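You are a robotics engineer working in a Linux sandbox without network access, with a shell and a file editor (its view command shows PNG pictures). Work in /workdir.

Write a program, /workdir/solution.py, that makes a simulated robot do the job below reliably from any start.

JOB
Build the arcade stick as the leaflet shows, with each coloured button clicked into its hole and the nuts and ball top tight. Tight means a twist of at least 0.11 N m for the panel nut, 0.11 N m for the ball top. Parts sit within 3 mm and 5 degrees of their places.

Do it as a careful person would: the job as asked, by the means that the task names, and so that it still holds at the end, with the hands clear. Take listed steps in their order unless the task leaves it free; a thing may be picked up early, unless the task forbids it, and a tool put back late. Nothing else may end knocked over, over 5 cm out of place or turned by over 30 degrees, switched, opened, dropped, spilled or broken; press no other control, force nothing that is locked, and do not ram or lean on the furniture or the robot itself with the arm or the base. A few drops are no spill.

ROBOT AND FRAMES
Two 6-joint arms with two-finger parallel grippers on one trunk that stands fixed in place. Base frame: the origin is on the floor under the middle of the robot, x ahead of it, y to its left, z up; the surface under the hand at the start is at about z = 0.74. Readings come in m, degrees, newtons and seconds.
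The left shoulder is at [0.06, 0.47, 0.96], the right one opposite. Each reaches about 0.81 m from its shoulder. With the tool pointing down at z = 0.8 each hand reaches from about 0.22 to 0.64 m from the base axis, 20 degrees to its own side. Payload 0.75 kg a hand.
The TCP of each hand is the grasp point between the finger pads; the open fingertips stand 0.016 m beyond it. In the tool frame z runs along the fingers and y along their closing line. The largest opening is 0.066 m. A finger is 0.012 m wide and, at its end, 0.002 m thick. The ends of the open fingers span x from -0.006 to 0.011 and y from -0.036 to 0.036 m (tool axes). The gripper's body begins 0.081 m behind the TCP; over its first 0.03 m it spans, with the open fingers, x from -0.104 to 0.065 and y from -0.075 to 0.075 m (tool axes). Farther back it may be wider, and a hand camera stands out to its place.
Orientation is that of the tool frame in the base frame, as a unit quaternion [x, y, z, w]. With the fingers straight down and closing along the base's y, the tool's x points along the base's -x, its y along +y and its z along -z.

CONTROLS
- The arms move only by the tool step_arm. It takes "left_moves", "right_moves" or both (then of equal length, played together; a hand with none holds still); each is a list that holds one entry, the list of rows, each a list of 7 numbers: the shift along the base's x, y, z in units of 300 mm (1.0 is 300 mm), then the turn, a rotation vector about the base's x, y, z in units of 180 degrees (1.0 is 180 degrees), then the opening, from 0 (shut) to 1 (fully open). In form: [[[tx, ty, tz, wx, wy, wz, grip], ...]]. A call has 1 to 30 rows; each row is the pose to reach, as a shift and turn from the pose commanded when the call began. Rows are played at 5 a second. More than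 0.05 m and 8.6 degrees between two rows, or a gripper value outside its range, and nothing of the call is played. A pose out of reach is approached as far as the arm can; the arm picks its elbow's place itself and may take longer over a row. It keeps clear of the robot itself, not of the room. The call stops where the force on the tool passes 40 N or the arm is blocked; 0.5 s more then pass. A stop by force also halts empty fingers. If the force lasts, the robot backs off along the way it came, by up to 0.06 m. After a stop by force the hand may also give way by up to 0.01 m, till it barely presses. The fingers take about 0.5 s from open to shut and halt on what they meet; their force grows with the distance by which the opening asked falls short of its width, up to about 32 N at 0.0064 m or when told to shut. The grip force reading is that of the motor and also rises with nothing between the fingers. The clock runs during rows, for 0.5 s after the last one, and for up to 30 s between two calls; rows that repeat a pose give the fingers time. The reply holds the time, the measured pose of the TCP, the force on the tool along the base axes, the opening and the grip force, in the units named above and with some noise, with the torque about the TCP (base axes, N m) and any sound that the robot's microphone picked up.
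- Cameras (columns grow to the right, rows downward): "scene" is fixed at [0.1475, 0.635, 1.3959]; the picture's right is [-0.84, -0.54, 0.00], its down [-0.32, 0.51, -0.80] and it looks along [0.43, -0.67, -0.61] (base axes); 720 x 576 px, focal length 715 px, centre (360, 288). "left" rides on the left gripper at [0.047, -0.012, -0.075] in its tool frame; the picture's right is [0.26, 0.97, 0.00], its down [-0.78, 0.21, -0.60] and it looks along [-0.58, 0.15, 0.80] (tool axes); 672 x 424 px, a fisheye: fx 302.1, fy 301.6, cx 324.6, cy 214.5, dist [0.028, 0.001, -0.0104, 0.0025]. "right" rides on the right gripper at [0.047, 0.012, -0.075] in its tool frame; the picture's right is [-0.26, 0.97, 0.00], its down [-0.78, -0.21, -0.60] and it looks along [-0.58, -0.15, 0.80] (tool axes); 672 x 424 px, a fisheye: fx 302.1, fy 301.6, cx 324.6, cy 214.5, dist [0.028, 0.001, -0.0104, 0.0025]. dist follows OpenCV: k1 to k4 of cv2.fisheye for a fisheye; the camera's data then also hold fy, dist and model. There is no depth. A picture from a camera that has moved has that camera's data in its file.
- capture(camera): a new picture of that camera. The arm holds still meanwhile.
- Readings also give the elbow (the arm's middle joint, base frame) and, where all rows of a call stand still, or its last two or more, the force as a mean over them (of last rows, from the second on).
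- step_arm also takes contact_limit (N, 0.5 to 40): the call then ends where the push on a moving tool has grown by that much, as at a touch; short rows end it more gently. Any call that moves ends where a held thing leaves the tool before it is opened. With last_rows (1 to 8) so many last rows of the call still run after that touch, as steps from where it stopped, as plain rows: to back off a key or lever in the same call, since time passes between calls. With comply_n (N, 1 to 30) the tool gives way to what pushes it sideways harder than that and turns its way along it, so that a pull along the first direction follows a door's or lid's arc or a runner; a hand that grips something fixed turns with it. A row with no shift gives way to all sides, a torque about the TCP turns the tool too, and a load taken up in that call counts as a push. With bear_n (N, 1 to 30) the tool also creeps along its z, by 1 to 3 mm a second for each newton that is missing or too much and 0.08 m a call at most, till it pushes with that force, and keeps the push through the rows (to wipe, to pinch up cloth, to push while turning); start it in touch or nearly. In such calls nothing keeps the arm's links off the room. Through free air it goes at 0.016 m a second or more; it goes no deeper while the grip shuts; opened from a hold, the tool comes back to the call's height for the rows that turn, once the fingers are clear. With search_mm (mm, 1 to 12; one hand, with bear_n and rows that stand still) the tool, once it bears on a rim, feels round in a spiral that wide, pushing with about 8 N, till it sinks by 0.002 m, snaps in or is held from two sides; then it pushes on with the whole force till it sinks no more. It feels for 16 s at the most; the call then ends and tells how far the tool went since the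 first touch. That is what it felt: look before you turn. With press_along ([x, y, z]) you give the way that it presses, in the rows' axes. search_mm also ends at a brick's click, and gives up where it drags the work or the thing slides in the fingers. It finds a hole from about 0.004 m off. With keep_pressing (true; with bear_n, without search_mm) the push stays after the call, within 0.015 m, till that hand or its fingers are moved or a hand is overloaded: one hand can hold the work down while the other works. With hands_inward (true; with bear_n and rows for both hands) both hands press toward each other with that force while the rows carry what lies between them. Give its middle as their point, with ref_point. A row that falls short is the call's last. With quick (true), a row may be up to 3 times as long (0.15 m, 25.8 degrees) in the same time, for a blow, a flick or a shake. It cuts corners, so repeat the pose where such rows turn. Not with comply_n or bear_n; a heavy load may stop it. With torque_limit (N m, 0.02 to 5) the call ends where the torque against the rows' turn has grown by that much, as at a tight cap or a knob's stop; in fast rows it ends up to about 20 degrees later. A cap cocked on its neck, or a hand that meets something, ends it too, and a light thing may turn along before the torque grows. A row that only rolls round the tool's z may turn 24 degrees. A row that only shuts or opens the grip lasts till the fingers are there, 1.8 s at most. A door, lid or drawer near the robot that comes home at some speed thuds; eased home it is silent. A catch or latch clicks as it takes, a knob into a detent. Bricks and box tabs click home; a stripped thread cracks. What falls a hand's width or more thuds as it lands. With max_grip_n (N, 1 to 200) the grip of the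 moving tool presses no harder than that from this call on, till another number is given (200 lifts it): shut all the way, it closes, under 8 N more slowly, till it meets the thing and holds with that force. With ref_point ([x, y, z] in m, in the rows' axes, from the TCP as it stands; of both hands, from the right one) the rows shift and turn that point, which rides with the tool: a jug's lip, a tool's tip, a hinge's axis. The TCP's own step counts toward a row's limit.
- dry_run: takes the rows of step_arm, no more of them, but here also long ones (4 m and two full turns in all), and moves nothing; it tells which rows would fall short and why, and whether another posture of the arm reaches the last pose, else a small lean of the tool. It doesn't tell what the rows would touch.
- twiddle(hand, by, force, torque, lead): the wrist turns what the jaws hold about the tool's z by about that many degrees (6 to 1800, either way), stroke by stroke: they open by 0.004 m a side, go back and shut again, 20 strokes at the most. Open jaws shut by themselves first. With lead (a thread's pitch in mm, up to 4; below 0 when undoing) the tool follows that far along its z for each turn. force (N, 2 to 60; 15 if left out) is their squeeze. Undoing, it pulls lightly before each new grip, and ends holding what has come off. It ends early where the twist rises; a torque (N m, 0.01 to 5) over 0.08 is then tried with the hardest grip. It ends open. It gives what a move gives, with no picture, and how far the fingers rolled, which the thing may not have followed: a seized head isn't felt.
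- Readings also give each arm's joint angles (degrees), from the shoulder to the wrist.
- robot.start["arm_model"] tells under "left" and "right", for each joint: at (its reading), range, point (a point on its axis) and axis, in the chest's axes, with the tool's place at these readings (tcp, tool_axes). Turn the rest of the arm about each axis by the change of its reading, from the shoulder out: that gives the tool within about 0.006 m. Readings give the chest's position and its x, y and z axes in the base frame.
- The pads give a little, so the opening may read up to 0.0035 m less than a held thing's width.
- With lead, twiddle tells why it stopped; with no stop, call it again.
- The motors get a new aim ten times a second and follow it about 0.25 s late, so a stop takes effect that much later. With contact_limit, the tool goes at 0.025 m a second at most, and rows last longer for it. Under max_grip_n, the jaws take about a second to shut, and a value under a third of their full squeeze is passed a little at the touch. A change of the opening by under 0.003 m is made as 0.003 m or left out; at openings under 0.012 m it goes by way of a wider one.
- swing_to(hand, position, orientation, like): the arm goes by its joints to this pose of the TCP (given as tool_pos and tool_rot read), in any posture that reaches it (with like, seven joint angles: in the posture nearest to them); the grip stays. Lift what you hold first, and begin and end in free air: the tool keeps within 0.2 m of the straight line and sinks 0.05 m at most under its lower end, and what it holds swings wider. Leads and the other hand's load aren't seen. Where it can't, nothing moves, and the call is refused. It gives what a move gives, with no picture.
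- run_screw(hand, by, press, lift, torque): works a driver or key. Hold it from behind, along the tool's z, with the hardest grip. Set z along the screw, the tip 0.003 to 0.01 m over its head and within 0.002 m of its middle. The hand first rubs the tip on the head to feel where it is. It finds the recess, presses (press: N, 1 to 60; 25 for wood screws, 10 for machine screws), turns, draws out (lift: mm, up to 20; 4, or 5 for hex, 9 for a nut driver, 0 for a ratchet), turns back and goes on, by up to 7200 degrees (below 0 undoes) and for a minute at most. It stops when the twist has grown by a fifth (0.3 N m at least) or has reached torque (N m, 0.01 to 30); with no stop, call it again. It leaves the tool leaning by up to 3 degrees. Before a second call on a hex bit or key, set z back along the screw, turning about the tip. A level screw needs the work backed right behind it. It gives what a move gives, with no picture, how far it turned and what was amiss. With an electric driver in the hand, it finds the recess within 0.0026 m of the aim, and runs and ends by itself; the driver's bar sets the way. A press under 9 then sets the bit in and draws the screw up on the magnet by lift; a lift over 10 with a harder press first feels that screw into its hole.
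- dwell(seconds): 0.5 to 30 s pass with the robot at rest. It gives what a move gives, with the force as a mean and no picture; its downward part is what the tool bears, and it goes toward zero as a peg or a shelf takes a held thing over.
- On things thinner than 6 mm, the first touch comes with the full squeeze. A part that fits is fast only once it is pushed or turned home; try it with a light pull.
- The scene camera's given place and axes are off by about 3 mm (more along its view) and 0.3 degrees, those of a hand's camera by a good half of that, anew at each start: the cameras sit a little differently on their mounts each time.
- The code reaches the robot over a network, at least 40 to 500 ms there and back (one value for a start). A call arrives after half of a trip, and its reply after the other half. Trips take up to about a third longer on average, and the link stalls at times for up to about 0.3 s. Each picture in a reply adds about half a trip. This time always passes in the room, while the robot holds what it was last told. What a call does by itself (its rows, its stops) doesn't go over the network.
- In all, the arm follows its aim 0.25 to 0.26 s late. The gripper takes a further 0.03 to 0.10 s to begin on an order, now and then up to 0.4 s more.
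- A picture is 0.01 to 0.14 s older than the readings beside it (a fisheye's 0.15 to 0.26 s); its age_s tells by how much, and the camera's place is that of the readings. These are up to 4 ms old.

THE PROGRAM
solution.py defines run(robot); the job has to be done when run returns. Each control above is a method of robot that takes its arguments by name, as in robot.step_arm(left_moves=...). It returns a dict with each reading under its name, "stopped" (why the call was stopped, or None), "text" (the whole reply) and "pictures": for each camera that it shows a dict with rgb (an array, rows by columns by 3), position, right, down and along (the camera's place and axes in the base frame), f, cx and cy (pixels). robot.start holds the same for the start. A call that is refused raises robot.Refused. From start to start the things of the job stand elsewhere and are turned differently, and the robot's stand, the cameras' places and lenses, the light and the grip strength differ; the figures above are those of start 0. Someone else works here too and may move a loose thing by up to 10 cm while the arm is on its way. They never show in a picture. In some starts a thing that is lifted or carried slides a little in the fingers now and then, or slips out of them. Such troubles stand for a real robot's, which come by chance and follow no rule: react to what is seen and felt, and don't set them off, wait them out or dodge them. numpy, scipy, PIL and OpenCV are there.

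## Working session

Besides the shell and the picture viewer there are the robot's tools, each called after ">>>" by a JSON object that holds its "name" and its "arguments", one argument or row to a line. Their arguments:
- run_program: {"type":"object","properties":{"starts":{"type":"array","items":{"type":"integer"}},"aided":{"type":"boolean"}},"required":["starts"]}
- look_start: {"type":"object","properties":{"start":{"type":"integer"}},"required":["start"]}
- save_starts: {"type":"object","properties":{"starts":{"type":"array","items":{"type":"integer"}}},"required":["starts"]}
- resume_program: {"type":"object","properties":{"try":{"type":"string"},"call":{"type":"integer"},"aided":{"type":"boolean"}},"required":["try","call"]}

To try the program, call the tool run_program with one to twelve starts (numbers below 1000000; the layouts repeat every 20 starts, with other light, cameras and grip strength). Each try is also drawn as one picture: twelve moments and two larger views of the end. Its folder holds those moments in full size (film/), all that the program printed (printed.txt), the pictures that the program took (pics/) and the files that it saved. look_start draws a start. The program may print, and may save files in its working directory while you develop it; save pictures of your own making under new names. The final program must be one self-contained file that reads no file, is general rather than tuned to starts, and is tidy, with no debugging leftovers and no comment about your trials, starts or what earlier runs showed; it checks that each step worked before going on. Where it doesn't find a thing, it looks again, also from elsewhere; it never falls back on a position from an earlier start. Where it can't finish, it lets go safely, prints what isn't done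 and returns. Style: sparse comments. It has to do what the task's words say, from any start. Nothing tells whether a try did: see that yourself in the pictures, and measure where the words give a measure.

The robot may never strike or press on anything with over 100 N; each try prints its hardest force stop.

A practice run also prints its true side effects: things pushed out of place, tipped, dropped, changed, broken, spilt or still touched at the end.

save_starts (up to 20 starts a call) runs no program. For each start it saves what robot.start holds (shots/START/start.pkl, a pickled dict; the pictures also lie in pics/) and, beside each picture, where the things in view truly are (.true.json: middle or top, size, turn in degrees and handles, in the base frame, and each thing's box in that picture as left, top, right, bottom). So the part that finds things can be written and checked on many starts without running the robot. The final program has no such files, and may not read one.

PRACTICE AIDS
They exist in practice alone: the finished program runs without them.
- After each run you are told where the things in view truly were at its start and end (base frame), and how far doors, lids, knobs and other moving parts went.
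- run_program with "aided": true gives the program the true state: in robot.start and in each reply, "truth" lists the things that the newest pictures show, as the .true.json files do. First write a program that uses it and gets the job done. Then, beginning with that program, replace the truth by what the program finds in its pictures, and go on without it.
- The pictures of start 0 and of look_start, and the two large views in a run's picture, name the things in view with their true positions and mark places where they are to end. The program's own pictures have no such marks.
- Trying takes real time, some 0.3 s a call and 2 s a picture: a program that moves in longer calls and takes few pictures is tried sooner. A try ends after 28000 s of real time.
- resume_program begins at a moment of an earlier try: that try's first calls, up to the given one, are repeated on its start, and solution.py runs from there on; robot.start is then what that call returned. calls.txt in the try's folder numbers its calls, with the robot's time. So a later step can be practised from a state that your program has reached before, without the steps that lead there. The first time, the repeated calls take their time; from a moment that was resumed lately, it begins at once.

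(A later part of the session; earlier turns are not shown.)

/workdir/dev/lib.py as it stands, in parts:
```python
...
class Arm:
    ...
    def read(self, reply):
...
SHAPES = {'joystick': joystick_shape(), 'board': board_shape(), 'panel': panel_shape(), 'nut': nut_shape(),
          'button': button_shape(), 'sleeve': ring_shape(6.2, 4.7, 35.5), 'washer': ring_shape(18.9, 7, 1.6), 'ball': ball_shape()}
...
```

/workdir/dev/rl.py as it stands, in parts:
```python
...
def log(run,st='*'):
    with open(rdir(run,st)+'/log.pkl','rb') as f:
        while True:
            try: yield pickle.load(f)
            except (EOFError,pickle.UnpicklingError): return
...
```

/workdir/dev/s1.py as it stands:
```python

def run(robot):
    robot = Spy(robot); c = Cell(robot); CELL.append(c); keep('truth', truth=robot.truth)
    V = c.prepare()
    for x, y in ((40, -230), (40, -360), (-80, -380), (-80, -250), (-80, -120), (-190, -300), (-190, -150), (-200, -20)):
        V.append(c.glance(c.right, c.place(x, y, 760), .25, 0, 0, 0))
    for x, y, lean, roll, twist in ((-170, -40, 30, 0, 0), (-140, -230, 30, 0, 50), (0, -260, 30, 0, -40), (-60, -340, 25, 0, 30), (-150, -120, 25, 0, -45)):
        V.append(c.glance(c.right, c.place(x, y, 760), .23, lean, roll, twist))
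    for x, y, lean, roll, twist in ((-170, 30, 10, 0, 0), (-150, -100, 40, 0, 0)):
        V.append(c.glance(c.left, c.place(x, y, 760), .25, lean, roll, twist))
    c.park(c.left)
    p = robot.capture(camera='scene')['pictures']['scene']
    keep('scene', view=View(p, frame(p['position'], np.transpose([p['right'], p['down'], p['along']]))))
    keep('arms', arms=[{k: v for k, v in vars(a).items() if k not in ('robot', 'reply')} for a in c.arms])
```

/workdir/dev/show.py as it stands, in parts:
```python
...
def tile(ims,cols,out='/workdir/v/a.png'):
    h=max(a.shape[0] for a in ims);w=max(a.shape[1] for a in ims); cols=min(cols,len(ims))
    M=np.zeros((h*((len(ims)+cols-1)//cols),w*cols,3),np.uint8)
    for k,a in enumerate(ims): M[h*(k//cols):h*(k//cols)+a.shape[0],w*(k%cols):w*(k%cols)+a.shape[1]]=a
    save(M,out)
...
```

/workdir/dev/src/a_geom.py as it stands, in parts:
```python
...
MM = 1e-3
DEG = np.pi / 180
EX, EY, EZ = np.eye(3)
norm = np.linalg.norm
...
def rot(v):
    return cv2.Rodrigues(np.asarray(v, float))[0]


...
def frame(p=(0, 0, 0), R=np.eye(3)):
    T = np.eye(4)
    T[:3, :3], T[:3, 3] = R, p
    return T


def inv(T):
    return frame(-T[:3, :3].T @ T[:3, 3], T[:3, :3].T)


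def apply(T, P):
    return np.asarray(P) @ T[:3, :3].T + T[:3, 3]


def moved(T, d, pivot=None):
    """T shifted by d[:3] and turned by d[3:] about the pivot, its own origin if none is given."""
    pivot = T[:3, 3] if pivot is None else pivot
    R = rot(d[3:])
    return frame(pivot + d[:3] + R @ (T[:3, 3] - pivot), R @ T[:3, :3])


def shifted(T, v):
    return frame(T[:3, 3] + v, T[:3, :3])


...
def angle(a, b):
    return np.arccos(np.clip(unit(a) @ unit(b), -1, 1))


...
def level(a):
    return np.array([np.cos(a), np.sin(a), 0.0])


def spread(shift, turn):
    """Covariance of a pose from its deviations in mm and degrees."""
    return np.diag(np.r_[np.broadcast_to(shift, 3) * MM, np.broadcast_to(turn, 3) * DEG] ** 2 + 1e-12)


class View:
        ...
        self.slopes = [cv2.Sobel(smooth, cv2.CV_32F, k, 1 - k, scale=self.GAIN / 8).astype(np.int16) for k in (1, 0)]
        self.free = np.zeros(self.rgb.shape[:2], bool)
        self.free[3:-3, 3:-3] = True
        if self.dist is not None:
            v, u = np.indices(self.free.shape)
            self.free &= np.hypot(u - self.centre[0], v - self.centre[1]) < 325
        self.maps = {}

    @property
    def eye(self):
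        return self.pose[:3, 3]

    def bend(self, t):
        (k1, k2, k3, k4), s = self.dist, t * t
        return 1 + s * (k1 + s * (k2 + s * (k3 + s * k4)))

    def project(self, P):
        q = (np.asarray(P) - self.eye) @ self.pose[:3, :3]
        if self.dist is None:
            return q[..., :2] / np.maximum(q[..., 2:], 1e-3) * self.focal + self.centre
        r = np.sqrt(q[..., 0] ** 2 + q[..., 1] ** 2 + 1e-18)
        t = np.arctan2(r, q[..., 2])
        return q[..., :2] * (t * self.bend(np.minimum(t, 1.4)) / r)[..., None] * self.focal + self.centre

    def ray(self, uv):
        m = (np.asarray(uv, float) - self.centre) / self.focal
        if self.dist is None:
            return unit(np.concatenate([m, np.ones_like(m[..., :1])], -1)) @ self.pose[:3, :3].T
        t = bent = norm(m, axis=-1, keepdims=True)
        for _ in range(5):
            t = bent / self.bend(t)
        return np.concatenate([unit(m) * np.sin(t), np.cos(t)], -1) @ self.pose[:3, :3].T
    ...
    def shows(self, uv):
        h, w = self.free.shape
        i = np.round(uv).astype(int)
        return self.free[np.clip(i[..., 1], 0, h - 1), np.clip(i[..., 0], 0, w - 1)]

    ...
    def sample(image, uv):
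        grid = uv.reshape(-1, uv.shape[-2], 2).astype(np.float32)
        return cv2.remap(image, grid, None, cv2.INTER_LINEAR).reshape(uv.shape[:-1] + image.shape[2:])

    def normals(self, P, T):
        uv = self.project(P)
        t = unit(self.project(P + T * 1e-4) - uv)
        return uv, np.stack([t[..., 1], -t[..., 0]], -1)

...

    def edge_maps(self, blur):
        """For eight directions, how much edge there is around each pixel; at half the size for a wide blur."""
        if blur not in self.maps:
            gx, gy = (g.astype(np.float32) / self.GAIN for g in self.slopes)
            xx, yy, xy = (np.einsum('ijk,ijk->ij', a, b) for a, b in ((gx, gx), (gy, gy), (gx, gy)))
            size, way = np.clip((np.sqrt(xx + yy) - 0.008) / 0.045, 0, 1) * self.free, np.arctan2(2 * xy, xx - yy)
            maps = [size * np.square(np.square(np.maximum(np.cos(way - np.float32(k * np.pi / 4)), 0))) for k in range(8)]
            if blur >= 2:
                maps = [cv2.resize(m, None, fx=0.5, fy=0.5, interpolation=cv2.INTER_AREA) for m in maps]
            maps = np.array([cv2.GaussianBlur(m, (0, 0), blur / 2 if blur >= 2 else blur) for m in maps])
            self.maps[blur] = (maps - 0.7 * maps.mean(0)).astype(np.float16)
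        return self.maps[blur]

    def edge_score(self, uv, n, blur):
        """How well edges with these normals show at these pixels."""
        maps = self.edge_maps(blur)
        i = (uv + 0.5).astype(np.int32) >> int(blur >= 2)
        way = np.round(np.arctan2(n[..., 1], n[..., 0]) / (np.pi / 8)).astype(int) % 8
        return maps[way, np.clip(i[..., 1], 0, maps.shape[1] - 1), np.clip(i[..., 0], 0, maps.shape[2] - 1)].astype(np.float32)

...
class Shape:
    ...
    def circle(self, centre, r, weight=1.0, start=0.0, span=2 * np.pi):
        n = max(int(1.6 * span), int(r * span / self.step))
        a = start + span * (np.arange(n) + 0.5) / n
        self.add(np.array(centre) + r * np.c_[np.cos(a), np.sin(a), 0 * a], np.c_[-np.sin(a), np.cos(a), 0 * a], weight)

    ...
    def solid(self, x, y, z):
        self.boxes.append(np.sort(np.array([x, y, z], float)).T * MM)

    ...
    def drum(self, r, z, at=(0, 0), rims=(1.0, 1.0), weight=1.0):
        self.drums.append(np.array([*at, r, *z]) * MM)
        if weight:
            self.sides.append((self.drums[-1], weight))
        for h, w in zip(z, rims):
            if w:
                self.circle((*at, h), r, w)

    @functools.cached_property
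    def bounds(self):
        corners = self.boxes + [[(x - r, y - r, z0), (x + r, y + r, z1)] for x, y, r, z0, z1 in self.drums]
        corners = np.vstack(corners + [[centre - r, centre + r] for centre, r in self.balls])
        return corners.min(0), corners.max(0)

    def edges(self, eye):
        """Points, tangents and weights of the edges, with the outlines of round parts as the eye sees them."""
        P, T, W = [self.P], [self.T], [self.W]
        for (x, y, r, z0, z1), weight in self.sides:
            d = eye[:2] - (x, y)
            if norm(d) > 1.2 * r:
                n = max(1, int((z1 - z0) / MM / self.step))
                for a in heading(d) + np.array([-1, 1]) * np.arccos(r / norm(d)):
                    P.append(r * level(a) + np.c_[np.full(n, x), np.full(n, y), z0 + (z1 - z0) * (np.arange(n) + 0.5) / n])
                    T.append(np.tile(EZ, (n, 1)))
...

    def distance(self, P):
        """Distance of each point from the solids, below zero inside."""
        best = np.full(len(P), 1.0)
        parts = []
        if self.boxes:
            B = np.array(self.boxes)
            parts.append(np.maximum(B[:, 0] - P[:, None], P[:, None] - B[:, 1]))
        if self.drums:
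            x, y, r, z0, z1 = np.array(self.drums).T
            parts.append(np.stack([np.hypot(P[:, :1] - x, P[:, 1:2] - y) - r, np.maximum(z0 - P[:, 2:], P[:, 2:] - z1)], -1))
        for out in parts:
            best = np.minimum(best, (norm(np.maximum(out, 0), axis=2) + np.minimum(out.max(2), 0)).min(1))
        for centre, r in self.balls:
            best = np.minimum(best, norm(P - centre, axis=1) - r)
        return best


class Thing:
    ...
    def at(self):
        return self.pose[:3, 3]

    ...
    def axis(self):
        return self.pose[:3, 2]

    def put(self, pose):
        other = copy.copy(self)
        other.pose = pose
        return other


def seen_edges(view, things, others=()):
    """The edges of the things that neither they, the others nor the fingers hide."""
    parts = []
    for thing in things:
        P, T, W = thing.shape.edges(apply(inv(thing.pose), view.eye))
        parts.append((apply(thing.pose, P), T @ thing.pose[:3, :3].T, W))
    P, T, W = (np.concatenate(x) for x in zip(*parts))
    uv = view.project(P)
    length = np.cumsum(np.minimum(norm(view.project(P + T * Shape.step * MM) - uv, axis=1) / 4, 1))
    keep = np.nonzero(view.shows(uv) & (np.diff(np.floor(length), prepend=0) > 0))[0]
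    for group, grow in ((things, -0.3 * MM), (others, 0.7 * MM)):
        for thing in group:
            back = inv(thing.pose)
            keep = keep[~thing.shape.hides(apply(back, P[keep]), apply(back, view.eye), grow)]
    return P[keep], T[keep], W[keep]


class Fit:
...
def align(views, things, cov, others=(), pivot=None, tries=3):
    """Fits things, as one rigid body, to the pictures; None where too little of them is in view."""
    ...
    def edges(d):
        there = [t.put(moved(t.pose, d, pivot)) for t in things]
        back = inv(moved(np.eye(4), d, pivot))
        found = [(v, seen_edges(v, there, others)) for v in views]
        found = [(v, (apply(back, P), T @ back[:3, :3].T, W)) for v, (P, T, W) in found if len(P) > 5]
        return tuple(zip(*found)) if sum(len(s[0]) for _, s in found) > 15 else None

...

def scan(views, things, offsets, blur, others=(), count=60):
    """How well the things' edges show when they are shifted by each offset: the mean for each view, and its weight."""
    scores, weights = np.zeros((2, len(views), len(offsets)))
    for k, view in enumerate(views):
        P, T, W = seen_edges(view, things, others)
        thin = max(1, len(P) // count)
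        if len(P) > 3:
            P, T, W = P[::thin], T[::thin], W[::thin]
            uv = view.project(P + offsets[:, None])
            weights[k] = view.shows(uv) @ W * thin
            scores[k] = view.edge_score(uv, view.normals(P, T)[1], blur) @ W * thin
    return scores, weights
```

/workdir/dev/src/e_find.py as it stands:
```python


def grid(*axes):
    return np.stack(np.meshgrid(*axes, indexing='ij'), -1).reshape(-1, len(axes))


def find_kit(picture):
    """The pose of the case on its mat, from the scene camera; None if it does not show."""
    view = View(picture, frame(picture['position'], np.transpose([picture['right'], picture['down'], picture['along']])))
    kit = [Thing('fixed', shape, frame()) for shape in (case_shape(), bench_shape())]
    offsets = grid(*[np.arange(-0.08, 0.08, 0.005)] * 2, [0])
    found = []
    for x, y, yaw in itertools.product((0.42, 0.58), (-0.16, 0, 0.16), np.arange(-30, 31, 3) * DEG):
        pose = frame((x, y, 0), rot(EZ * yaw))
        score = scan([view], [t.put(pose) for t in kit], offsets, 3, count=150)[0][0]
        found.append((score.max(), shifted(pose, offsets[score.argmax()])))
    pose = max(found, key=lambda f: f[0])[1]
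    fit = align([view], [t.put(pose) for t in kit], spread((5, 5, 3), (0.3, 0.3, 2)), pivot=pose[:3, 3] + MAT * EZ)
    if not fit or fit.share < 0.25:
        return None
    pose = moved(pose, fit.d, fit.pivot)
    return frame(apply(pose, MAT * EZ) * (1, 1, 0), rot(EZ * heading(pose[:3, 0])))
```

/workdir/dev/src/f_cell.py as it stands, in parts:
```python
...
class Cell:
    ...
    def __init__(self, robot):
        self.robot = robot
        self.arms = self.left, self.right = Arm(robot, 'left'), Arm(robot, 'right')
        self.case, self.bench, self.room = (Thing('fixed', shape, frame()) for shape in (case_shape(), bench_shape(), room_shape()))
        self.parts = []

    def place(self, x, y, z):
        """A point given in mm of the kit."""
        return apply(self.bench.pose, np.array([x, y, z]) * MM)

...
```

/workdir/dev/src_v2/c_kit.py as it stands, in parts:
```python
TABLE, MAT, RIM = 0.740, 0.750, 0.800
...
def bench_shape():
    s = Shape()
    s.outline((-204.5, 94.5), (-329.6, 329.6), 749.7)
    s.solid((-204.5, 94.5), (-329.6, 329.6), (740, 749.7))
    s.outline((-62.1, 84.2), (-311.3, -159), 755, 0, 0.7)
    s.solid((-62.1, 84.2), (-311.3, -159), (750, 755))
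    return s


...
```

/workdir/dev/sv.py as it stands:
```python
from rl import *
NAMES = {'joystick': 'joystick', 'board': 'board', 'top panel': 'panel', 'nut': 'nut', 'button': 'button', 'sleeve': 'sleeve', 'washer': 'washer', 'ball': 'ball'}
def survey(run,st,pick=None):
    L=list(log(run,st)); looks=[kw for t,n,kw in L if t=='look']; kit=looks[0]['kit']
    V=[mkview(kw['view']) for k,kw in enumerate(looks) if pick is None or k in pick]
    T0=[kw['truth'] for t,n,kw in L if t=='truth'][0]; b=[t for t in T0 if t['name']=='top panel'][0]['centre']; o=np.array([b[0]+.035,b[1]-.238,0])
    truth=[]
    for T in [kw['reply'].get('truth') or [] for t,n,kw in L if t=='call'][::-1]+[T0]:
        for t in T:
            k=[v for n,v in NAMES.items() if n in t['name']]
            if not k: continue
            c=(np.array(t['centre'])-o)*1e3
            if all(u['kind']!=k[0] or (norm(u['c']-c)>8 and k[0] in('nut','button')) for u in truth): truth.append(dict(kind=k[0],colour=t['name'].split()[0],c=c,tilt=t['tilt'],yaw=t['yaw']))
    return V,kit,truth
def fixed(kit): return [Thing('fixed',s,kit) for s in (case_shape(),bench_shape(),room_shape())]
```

View /workdir/v/a.png

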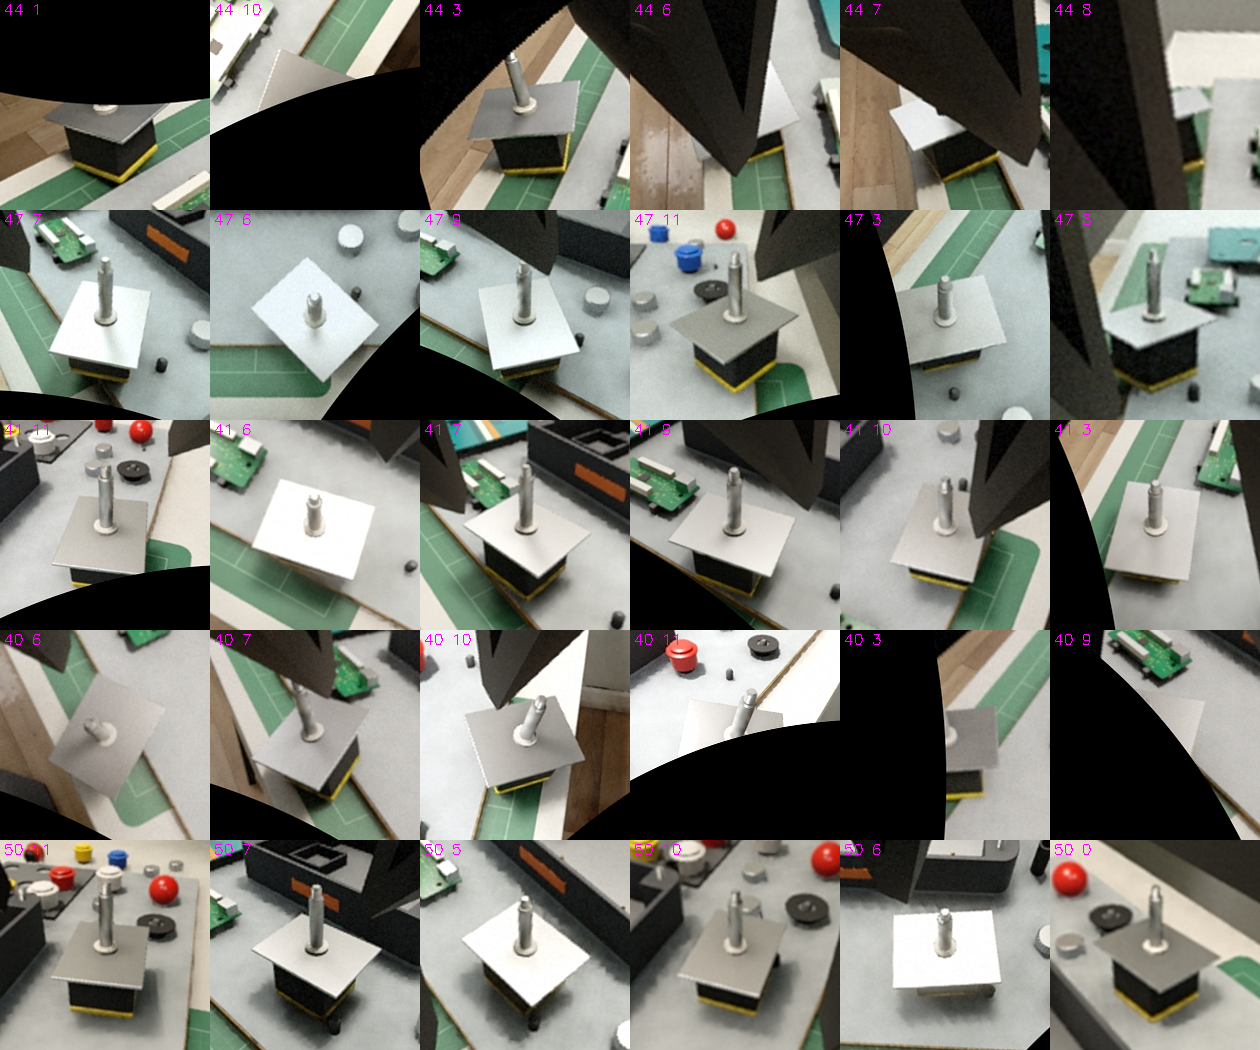

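```bash
cd /workdir/dev; python3 - <<'E'
p='src/a_geom.py'; s=open(p).read()
def sub(a,b):
    global s
    assert s.count(a)>=1,a
    s=s.replace(a,b)
sub('''    def edge_maps(self, blur):
        """For eight directions, how much edge there is around each pixel; at half the size for a wide blur."""
        if blur not in self.maps:
            gx, gy = (g.astype(np.float32) / self.GAIN for g in self.slopes)
            xx, yy, xy = (np.einsum('ijk,ijk->ij', a, b) for a, b in ((gx, gx), (gy, gy), (gx, gy)))
            size, way = np.clip((np.sqrt(xx + yy) - 0.008) / 0.045, 0, 1) * self.free, np.arctan2(2 * xy, xx - yy)
''','''    def edge_field(self):
        """For each pixel: how clear an edge it is on, and twice the angle of that edge's normal."""
        gx, gy = (g.astype(np.float32) / self.GAIN for g in self.slopes)
        xx, yy, xy = (np.einsum('ijk,ijk->ij', a, b) for a, b in ((gx, gx), (gy, gy), (gx, gy)))
        return np.clip((np.sqrt(xx + yy) - 0.008) / 0.045, 0, 1) * self.free, np.arctan2(2 * xy, xx - yy)

    def edge_maps(self, blur):
        """For eight directions, how much edge there is around each pixel; at half the size for a wide blur."""
        if blur not in self.maps:
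            size, way = self.edge_field()
''')
sub('''    def put(self, pose):''','''    @property
    def middle(self):
        return apply(self.pose, sum(self.shape.bounds) / 2)

    @property
    def size(self):
        return (self.shape.bounds[1] - self.shape.bounds[0]).max()

    def distance(self, P):
        return self.shape.distance(apply(inv(self.pose), P))

    def hides(self, P, eye, grow):
        back = inv(self.pose)
        return self.shape.hides(apply(back, P), apply(back, eye), grow)

    def put(self, pose):''')
sub('''        for thing in group:
            back = inv(thing.pose)
            keep = keep[~thing.shape.hides(apply(back, P[keep]), apply(back, view.eye), grow)]
''','''        for thing in group:
            keep = keep[~thing.hides(P[keep], view.eye, grow)]
''')
sub('''    def distance(self, P):
        """Distance of each point''','''    @functools.cached_property
    def skin(self):
        """Some points on the outside."""
        P = np.vstack([self.edges(eye)[0] for eye in np.eye(3)])
        return P[::max(1, len(P) // 250)]

    def distance(self, P):
        """Distance of each point''')
a=s.index("def scan(")
s=s[:a]+'''def scan(views, things, offsets, blur, others=(), count=60):
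    """How well the things' edges show when they are shifted by each offset, and how much edge is in view."""
    score, weight = np.zeros(len(offsets)), 0.0
    for view in views:
        P, T, W = seen_edges(view, things, others)
        thin = max(1, len(P) // count)
        if len(P) > 3:
            P, T, W = P[::thin], T[::thin], W[::thin] * thin
            score += view.edge_score(view.project(P + offsets[:, None]), view.normals(P, T)[1], blur) @ W
            weight += W.sum()
    return score, weight
'''
open(p,'w').write(s)
p='src/c_kit.py'; s=open(p).read()
sub('''    s.solid((-62.1, 84.2), (-311.3, -159), (750, 755))
''','''    s.solid((-62.1, 84.2), (-311.3, -159), (750, 755))
''')
open(p,'w').write(s)
p='src/e_find.py'; s=open(p).read()
sub("count=150)[0][0]","count=150)[0]")
s+='''

def ground(P, things):
    """The height of the highest level block under each point."""
    z = np.full(len(P), TABLE)
    for thing in things:
        Q = apply(inv(thing.pose), P)[:, :2]
        for low, high in thing.shape.boxes if thing.axis[2] > 0.99 else ():
            z = np.maximum(z, ((Q > low[:2]) & (Q < high[:2])).all(1) * (high[2] + thing.at[2]))
    return z


def resting(thing, things):
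    """The thing, raised or lowered till it rests on the others."""
    P = apply(thing.pose, thing.shape.skin)
    return thing.put(shifted(thing.pose, (ground(P, things) - P[:, 2]).max() * EZ))


def blobs(views, known, P):
    """The places on the grid P where the views agree on a clump of edges that the known things do not explain."""
    shape, P = P.shape[:2], P.reshape(-1, 3).copy()
    P[:, 2] = ground(P, [t for t in known if t.kind in ('fixed', 'panel')]) + 0.012
    total, count = np.zeros((2, len(P)))
    for view in views:
        size, way = view.edge_field()
        for u, v in np.round(view.project(seen_edges(view, [t for t in known if len(t.shape.P) or t.shape.balls])[0])).astype(int):
            size[max(v - 3, 0):v + 4, max(u - 3, 0):u + 4] = 0
        plain, c, s = (cv2.GaussianBlur(size * k, (0, 0), 9) for k in (1, np.cos(way), np.sin(way)))
        uv = view.project(P)
        seen = view.shows(uv) & (norm(P - view.eye, axis=1) < 0.4)
        total += seen * np.log(view.sample(plain - np.hypot(c, s), uv.reshape(*shape, 2)).ravel() + 0.01)
        count += seen
    value = (np.exp(total / np.maximum(count, 1)) * (count > 1)).reshape(shape)
    peaks = np.nonzero(((value == ndimage.maximum_filter(value, 5)) & (value > 0.04)).ravel())[0]
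    return P[peaks[np.argsort(-value.ravel()[peaks])]], value
'''
open(p,'w').write(s)
E
./mk.sh common.py s1.py; cat > t54.py <<'E'
from sv import *
import time
ims=[]
for run,st in ((29,44),(30,47),(30,41),(30,40),(30,42),(30,50)):
    V,kit,truth=survey(run,st,range(6,25)); F=fixed(kit)
    xs,ys=np.arange(-290,106,3),np.arange(-480,361,3)
    t=time.time()
    B,q=blobs(V,F,apply(kit,grid(xs,ys,[760])*MM).reshape(len(xs),len(ys),3)); print(time.time()-t,len(B))
    im=cv2.resize(np.dstack([np.clip(q/.3,0,1)**.7*255]*3).astype(np.uint8),None,fx=2.4,fy=2.4)
    for u in truth: cv2.circle(im,(int((u['c'][1]-ys[0])/3*2.4),int((u['c'][0]-xs[0])/3*2.4)),3,(255,0,0),-1)
    for c in apply(inv(kit),B)*1e3: cv2.circle(im,(int((c[1]-ys[0])/3*2.4),int((c[0]-xs[0])/3*2.4)),2,(0,160,0),-1)
    ims+=[im]
tile(ims,2)
E
python3 t54.py
```

```text
0.5638728141784668 93
0.5534040927886963 100
0.5459535121917725 91
0.5467548370361328 84
0.5440671443939209 82
0.5495669841766357 96
```

View /workdir/v/a.png

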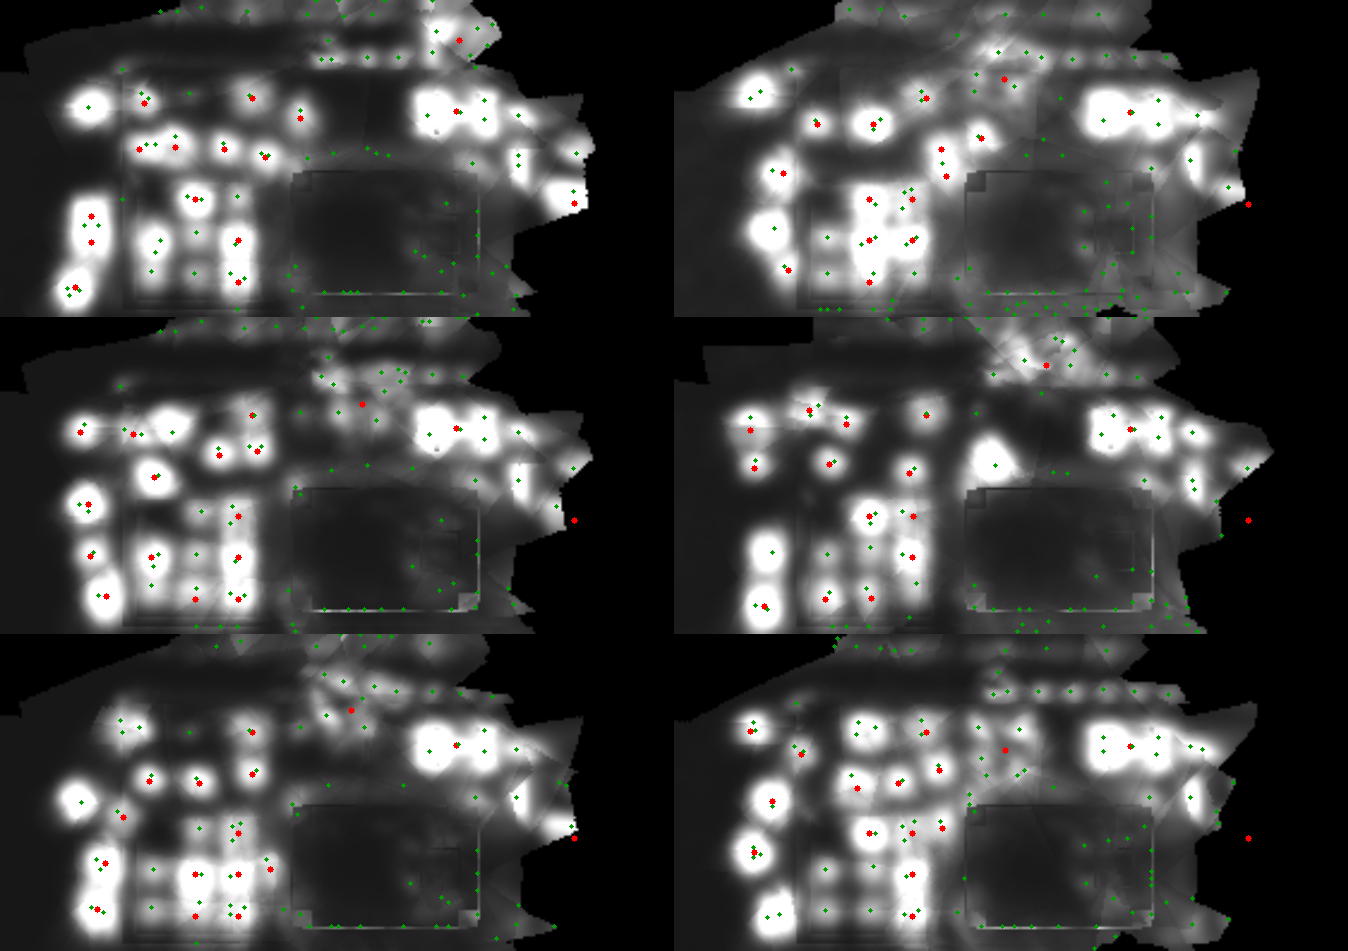

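```bash
cd /workdir/dev; python3 - <<'E'
p='src/e_find.py'; s=open(p).read()
s=s.replace('''    value = (np.exp(total / np.maximum(count, 1)) * (count > 1)).reshape(shape)
''','''    value = ndimage.gaussian_filter((np.exp(total / np.maximum(count, 1)) * (count > 1)).reshape(shape), 1.5)
''')
s+='''

def best_views(views, place, size, known, count=4):
    """The views that show the place best, from different sides."""
    P = place + size * grid((-0.4, 0, 0.4), (-0.4, 0, 0.4), (0, 0.4))
    worth = []
    for view in views:
        seen = view.shows(view.project(P))
        for thing in known:
            seen &= ~thing.hides(P, view.eye, -2 * MM) | (thing.distance(P) < 0)
        worth.append(seen.mean() ** 2 / max(norm(place - view.eye), 0.15) ** 1.5)
    worth, chosen = np.array(worth), []
    while len(chosen) < count and worth.max() > 1.0:
        chosen.append(views[worth.argmax()])
        worth *= [1 - np.exp(-(angle(v.eye - place, chosen[-1].eye - place) / (20 * DEG)) ** 2) * (0.7 + 0.3 * (v is chosen[-1])) for v in views]
    return chosen


def turns(kind, tilts):
    """Orientations of a part, spread evenly over these tilts in degrees."""
    spins = {'joystick': range(0, 180, 12), 'board': range(0, 360, 12), 'panel': range(0, 360, 4)}.get(kind, (0,))
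    return [rot(level(way) * tilt * DEG) @ rot(EZ * spin * DEG) for tilt in tilts for spin in spins
            for way in np.linspace(0, 2 * np.pi, max(1, round(22 * np.sin(tilt * DEG))), endpoint=False)]


def hunt(kind, place, views, known, tilts, tries=1):
    """The part of this kind that fits the pictures best near the place, or None."""
    part = Thing(kind, SHAPES[kind], frame())
    step, blur = (3 * MM, 2) if part.size < 0.05 else (6 * MM, 4)
    side = step * np.arange(-max(4, round(0.5 * part.size / step)), max(4, round(0.5 * part.size / step)) + 1)
    offsets = grid(side, side, (-0.01, -0.005, 0, 0.005) if step < 5 * MM else (-0.007, 0.002))
    near = [t for t in known if t.kind != 'room' and t.distance(place[None])[0] < part.size + 0.05]
    found = []
    for R in turns(kind, tilts):
        guess = resting(part.put(frame(place - R @ part.middle, R)), known)
        score, weight = scan(views, [guess], offsets, blur, near, 50)
        found.append((score.max() / np.sqrt(weight + 1), guess.put(shifted(guess.pose, offsets[score.argmax()]))))
    best = None
    for value, guess in sorted(found, key=lambda f: -f[0])[:tries]:
        fit = align(views, [guess], spread(0.7 * step / MM, (6, 6, 5) if max(tilts) else (1.5, 1.5, 5)), near, guess.middle, 2)
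        if fit and (not best or fit.matched - 0.3 * fit.count > best.merit):
            best = guess.put(moved(guess.pose, fit.d, fit.pivot))
            best.merit, best.share, best.value = fit.matched - 0.3 * fit.count, fit.share, value
    return best


def tint(part, views, known):
    """The name of the colour that most of the part shows."""
    P = part.middle + 0.75 * (apply(part.pose, part.shape.skin) - part.middle)
    pixels = []
    for view in views:
        uv = view.project(P)
        seen = view.shows(uv)
        for thing in known:
            seen &= ~thing.hides(P, view.eye, MM)
        bright = np.percentile(view.rgb[::8, ::8][view.free[::8, ::8]], 80, axis=0)
        pixels.append(view.sample(view.rgb, uv[None])[0][seen] / bright)
    r, g, b = np.vstack(pixels).T
    shares = {'red': r > 1.6 * np.maximum(g, b) + 0.05, 'yellow': (np.minimum(r, 1.5 * g) > 1.6 * b + 0.05) & (r < 1.6 * g),
              'blue': b > 1.5 * r + 0.08, 'dark': r + g + b < 0.9}
    shares = {name: np.mean(mask) for name, mask in shares.items()}
    return shares
'''
open(p,'w').write(s)
E
sed -i "s/self.case, self.bench, self.room = (Thing('fixed', shape, frame()) for shape in (case_shape(), bench_shape(), room_shape()))/self.case, self.bench = Thing('case', case_shape(), frame()), Thing('bench', bench_shape(), frame())\n        self.room = Thing('room', room_shape(), frame())/" src/f_cell.py
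sed -i "s/t.kind in ('fixed', 'panel')/t.kind in ('case', 'bench', 'panel')/" src/e_find.py
sed -i "s/^def fixed.*/def fixed(kit): return [Thing(k,s,kit) for k,s in (('case',case_shape()),('bench',bench_shape()),('room',room_shape()))]/" sv.py
./mk.sh common.py s1.py; cat > t56.py <<'E'
from sv import *
import time,sys
for run,st in eval(sys.argv[1]):
    V,kit,truth=survey(run,st,range(6,25)); F=fixed(kit)
    xs,ys=np.arange(-265,100,3),np.arange(-480,40,3)
    B,q=blobs(V,F,apply(kit,grid(xs,ys,[760])*MM).reshape(len(xs),len(ys),3)); t=time.time()
    for b in B[:32]:
        c=apply(inv(kit),b)*1e3; u=min(truth,key=lambda u:norm((u['c']-c)[:2])); d=norm((u['c']-c)[:2])
        W=best_views(V,b,.03,F[:2]); H=[hunt(k,b,W,F,(0,)) for k in ('button','nut','sleeve','ball','washer')] if W else []
        H=sorted([h for h in H if h],key=lambda h:-h.merit)
        print(st,c[:2].round(),'%-18s'%(f"{u['colour'][:3]} {u['kind']} t{u['tilt']} {d:.0f}" if d<16 else '-'),len(W),' | '.join('%s %.0f %.2f v%.1f'%(h.kind,h.merit,h.share,h.value) for h in H[:2]), 'z %.0f'%(H[0].at[2]*1e3) if H else '', ' '.join('%s%.1f'%(k[0],v) for k,v in tint(H[0],W,F[:1]).items() if v>.1) if H else '')
    print(time.time()-t)
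E
python3 t56.py "((29,44),(30,42))"
```

```text
44 [ -10. -375.] yel button t82 13  4 ball 17 0.44 v3.3 | button 0 0.30 v3.3 z 738 y0.8 d0.2
44 [  71. -381.] blu button t180 5  4 ball 19 0.48 v3.6 | button 10 0.36 v4.3 z 736 b0.7 d0.4
44 [-157. -366.] -                  4 ball 41 0.65 v5.3 | washer 12 0.39 v2.7 z 738 r1.0 d0.3
44 [ -37. -231.] red button t0 6    4 button 68 0.62 v5.5 | ball 19 0.44 v4.1 z 750 r0.9 d0.3
44 [  14. -183.] yel button t0 3    4 button 73 0.64 v5.7 | ball 23 0.47 v4.3 z 750 y0.8
44 [  11. -285.] -                  4 button 67 0.62 v5.7 | ball 13 0.41 v4.4 z 750 r0.9 d0.3
44 [  50. -180.] blu button t0 13   4 button 70 0.66 v5.0 | ball 12 0.41 v3.1 z 750 b0.9 d0.3
44 [-121. -264.] -                  4 button 64 0.61 v4.1 | ball 23 0.47 v3.2 z 750 
44 [-109. -291.] pan nut t0 15      4 nut 21 0.44 v2.1 | sleeve -13 0.18 v0.7 z 749 
44 [-109. -198.] pan nut t0 6       4 nut 19 0.44 v1.9 | ball -12 0.18 v1.2 z 750 
44 [ -97. -150.] pan nut t0 4       4 nut 19 0.43 v2.1 | ball -13 0.19 v1.5 z 751 
44 [-169. -300.] pan nut t0 9       4 nut 38 0.59 v2.1 | button -7 0.25 v1.9 z 750 
44 [-151. -105.] sha sleeve t0 9    4 sleeve 43 0.66 v3.7 | nut -10 0.18 v1.0 z 750 d0.9
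44 [  -1. -234.] -                  4 sleeve -17 0.14 v0.6 | ball -20 0.10 v0.6 z 749 
44 [-169. -168.] dus washer t0 4    4 washer 41 0.54 v2.4 | ball 11 0.39 v3.4 z 760 d0.3
44 [ -43. -183.] -                  4 ball -7 0.22 v1.2 | sleeve -11 0.20 v0.6 z 746 d0.1
44 [-163.   39.] -                  4 ball -4 0.26 v1.4 | nut -6 0.25 v0.7 z 746 d0.2
44 [-217.  -63.] -                  4 nut -0 0.30 v0.9 | ball -12 0.20 v1.2 z 729 
44 [  53. -237.] -                  4 sleeve -15 0.14 v0.5 | ball -17 0.12 v0.6 z 749 
44 [-217.  -21.] -                  4 nut -3 0.27 v0.8 | washer -16 0.19 v0.9 z 732 
44 [-220.   21.] -                  4 nut -7 0.24 v0.8 | ball -12 0.20 v1.3 z 734 
44 [-205. -327.] -                  2 ball -4 0.22 v0.8 | sleeve -11 0.13 v0.5 z 743 
44 [  59. -114.] -                  4 sleeve -11 0.23 v1.2 | washer -14 0.21 v1.1 z 788 d0.4
44 [-265.   39.] -                  4 nut -8 0.22 v0.9 | ball -13 0.16 v0.6 z 736 
44 [-265.  -48.] -                  4 nut -10 0.19 v0.9 | ball -13 0.15 v0.8 z 728 
44 [-265. -165.] -                  4 nut -11 0.19 v0.8 | ball -17 0.14 v0.7 z 734 d0.2
44 [-172. -243.] -                  4 nut -14 0.12 v0.3 | ball -25 0.09 v0.7 z 741 
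44 [77. 24.] -                  4 ball -6 0.23 v0.6 | nut -11 0.18 v0.7 z 795 b0.1 d0.3
44 [-265.  -72.] -                  4 nut -6 0.23 v0.9 | ball -15 0.16 v0.6 z 728 
44 [-265.  -15.] -                  4 sleeve -10 0.22 v1.5 | nut -12 0.19 v0.9 z 730 y0.4 d0.3
44 [23. 39.] -                  4 washer -13 0.13 v1.1 | nut -14 0.18 v0.9 z 764 d0.4
44 [-265. -183.] -                  4 nut -10 0.19 v0.6 | sleeve -12 0.17 v0.6 z 734 
10.260575532913208
42 [ -79. -381.] -                  4 button 54 0.54 v5.2 | ball 16 0.42 v4.0 z 739 r1.0 d0.2
42 [  56. -357.] blu button t0 2    4 button 63 0.63 v4.6 | ball 22 0.49 v3.6 z 739 b1.0 d0.2
42 [  14. -231.] yel button t0 6    4 button 92 0.76 v5.3 | ball 34 0.58 v4.6 z 750 y0.9 d0.2
42 [  -4. -357.] red button t0 9    4 button 66 0.61 v5.0 | ball 28 0.51 v3.8 z 740 r1.0 d0.3
42 [  14. -186.] yel button t0 5    4 button 73 0.63 v5.7 | ball 24 0.48 v4.4 z 750 y0.9 d0.1
42 [  56. -177.] blu button t0 9    4 button 73 0.69 v4.6 | ball 16 0.46 v3.0 z 750 b0.9 d0.3
42 [-175. -309.] -                  4 ball 39 0.65 v4.8 | button 7 0.34 v3.9 z 749 r1.0 d0.3
42 [-109. -231.] pan nut t0 6       4 nut 25 0.50 v2.5 | ball -12 0.17 v1.2 z 750 
42 [-118. -165.] pan nut t0 3       4 nut 40 0.60 v2.5 | ball -14 0.15 v1.1 z 750 
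42 [-112. -294.] pan nut t0 6       4 nut 33 0.53 v2.6 | ball -13 0.19 v1.3 z 750 
42 [  -7. -147.] sha sleeve t0 12   4 sleeve 36 0.61 v2.9 | ball -18 0.17 v0.9 z 749 d0.9
42 [ -34. -192.] whi button t0 12   4 button 55 0.58 v4.4 | ball 33 0.58 v3.2 z 750 
42 [-187.  -72.] -                  4 nut -11 0.17 v0.7 | sleeve -17 0.19 v1.0 z 742 d0.4
42 [-148.   39.] -                  4 nut -5 0.26 v0.7 | sleeve -7 0.23 v0.6 z 756 d0.3
42 [-169. -165.] dus washer t0 2    4 washer 20 0.43 v3.1 | ball 5 0.34 v3.4 z 749 d0.4
42 [ -67. -333.] pan nut t0 9       4 nut 39 0.57 v2.4 | washer 2 0.34 v0.9 z 750 
42 [-232.  -54.] -                  4 nut -10 0.21 v0.8 | sleeve -16 0.17 v0.7 z 732 d0.9
42 [ -46. -234.] -                  4 ball -19 0.10 v0.8 | sleeve -29 0.10 v0.7 z 744 
42 [   5. -288.] -                  4 ball -17 0.15 v0.7 | sleeve -20 0.12 v0.4 z 747 
42 [-223.   -9.] -                  4 nut -10 0.22 v0.8 | sleeve -13 0.19 v1.0 z 733 d0.4
42 [  53. -291.] -                  4 ball -10 0.20 v0.8 | washer -12 0.21 v1.2 z 747 
42 [-175.  -24.] -                  4 sleeve -16 0.19 v0.8 | nut -21 0.16 v0.9 z 754 
42 [ -82. -114.] -                  4 washer -9 0.09 v0.9 | ball -14 0.17 v1.2 z 799 d0.3
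42 [-175. -105.] -                  4 ball -22 0.10 v0.8 | sleeve -25 0.14 v0.9 z 741 
42 [  53. -126.] -                  4 nut -18 0.18 v0.6 | ball -24 0.14 v0.7 z 803 d0.2
42 [  62. -105.] -                  4 washer -17 0.20 v0.9 | ball -24 0.13 v1.0 z 799 d0.9
42 [-265.  -84.] -                  3 nut -10 0.19 v0.6 | washer -12 0.16 v0.4 z 742 d0.4
42 [-169. -243.] -                  4 nut -19 0.07 v0.3 | ball -23 0.09 v0.6 z 742 
42 [ 77. -63.] -                  4 nut -13 0.16 v0.9 | washer -14 0.15 v1.2 z 798 
9.108864307403564
```

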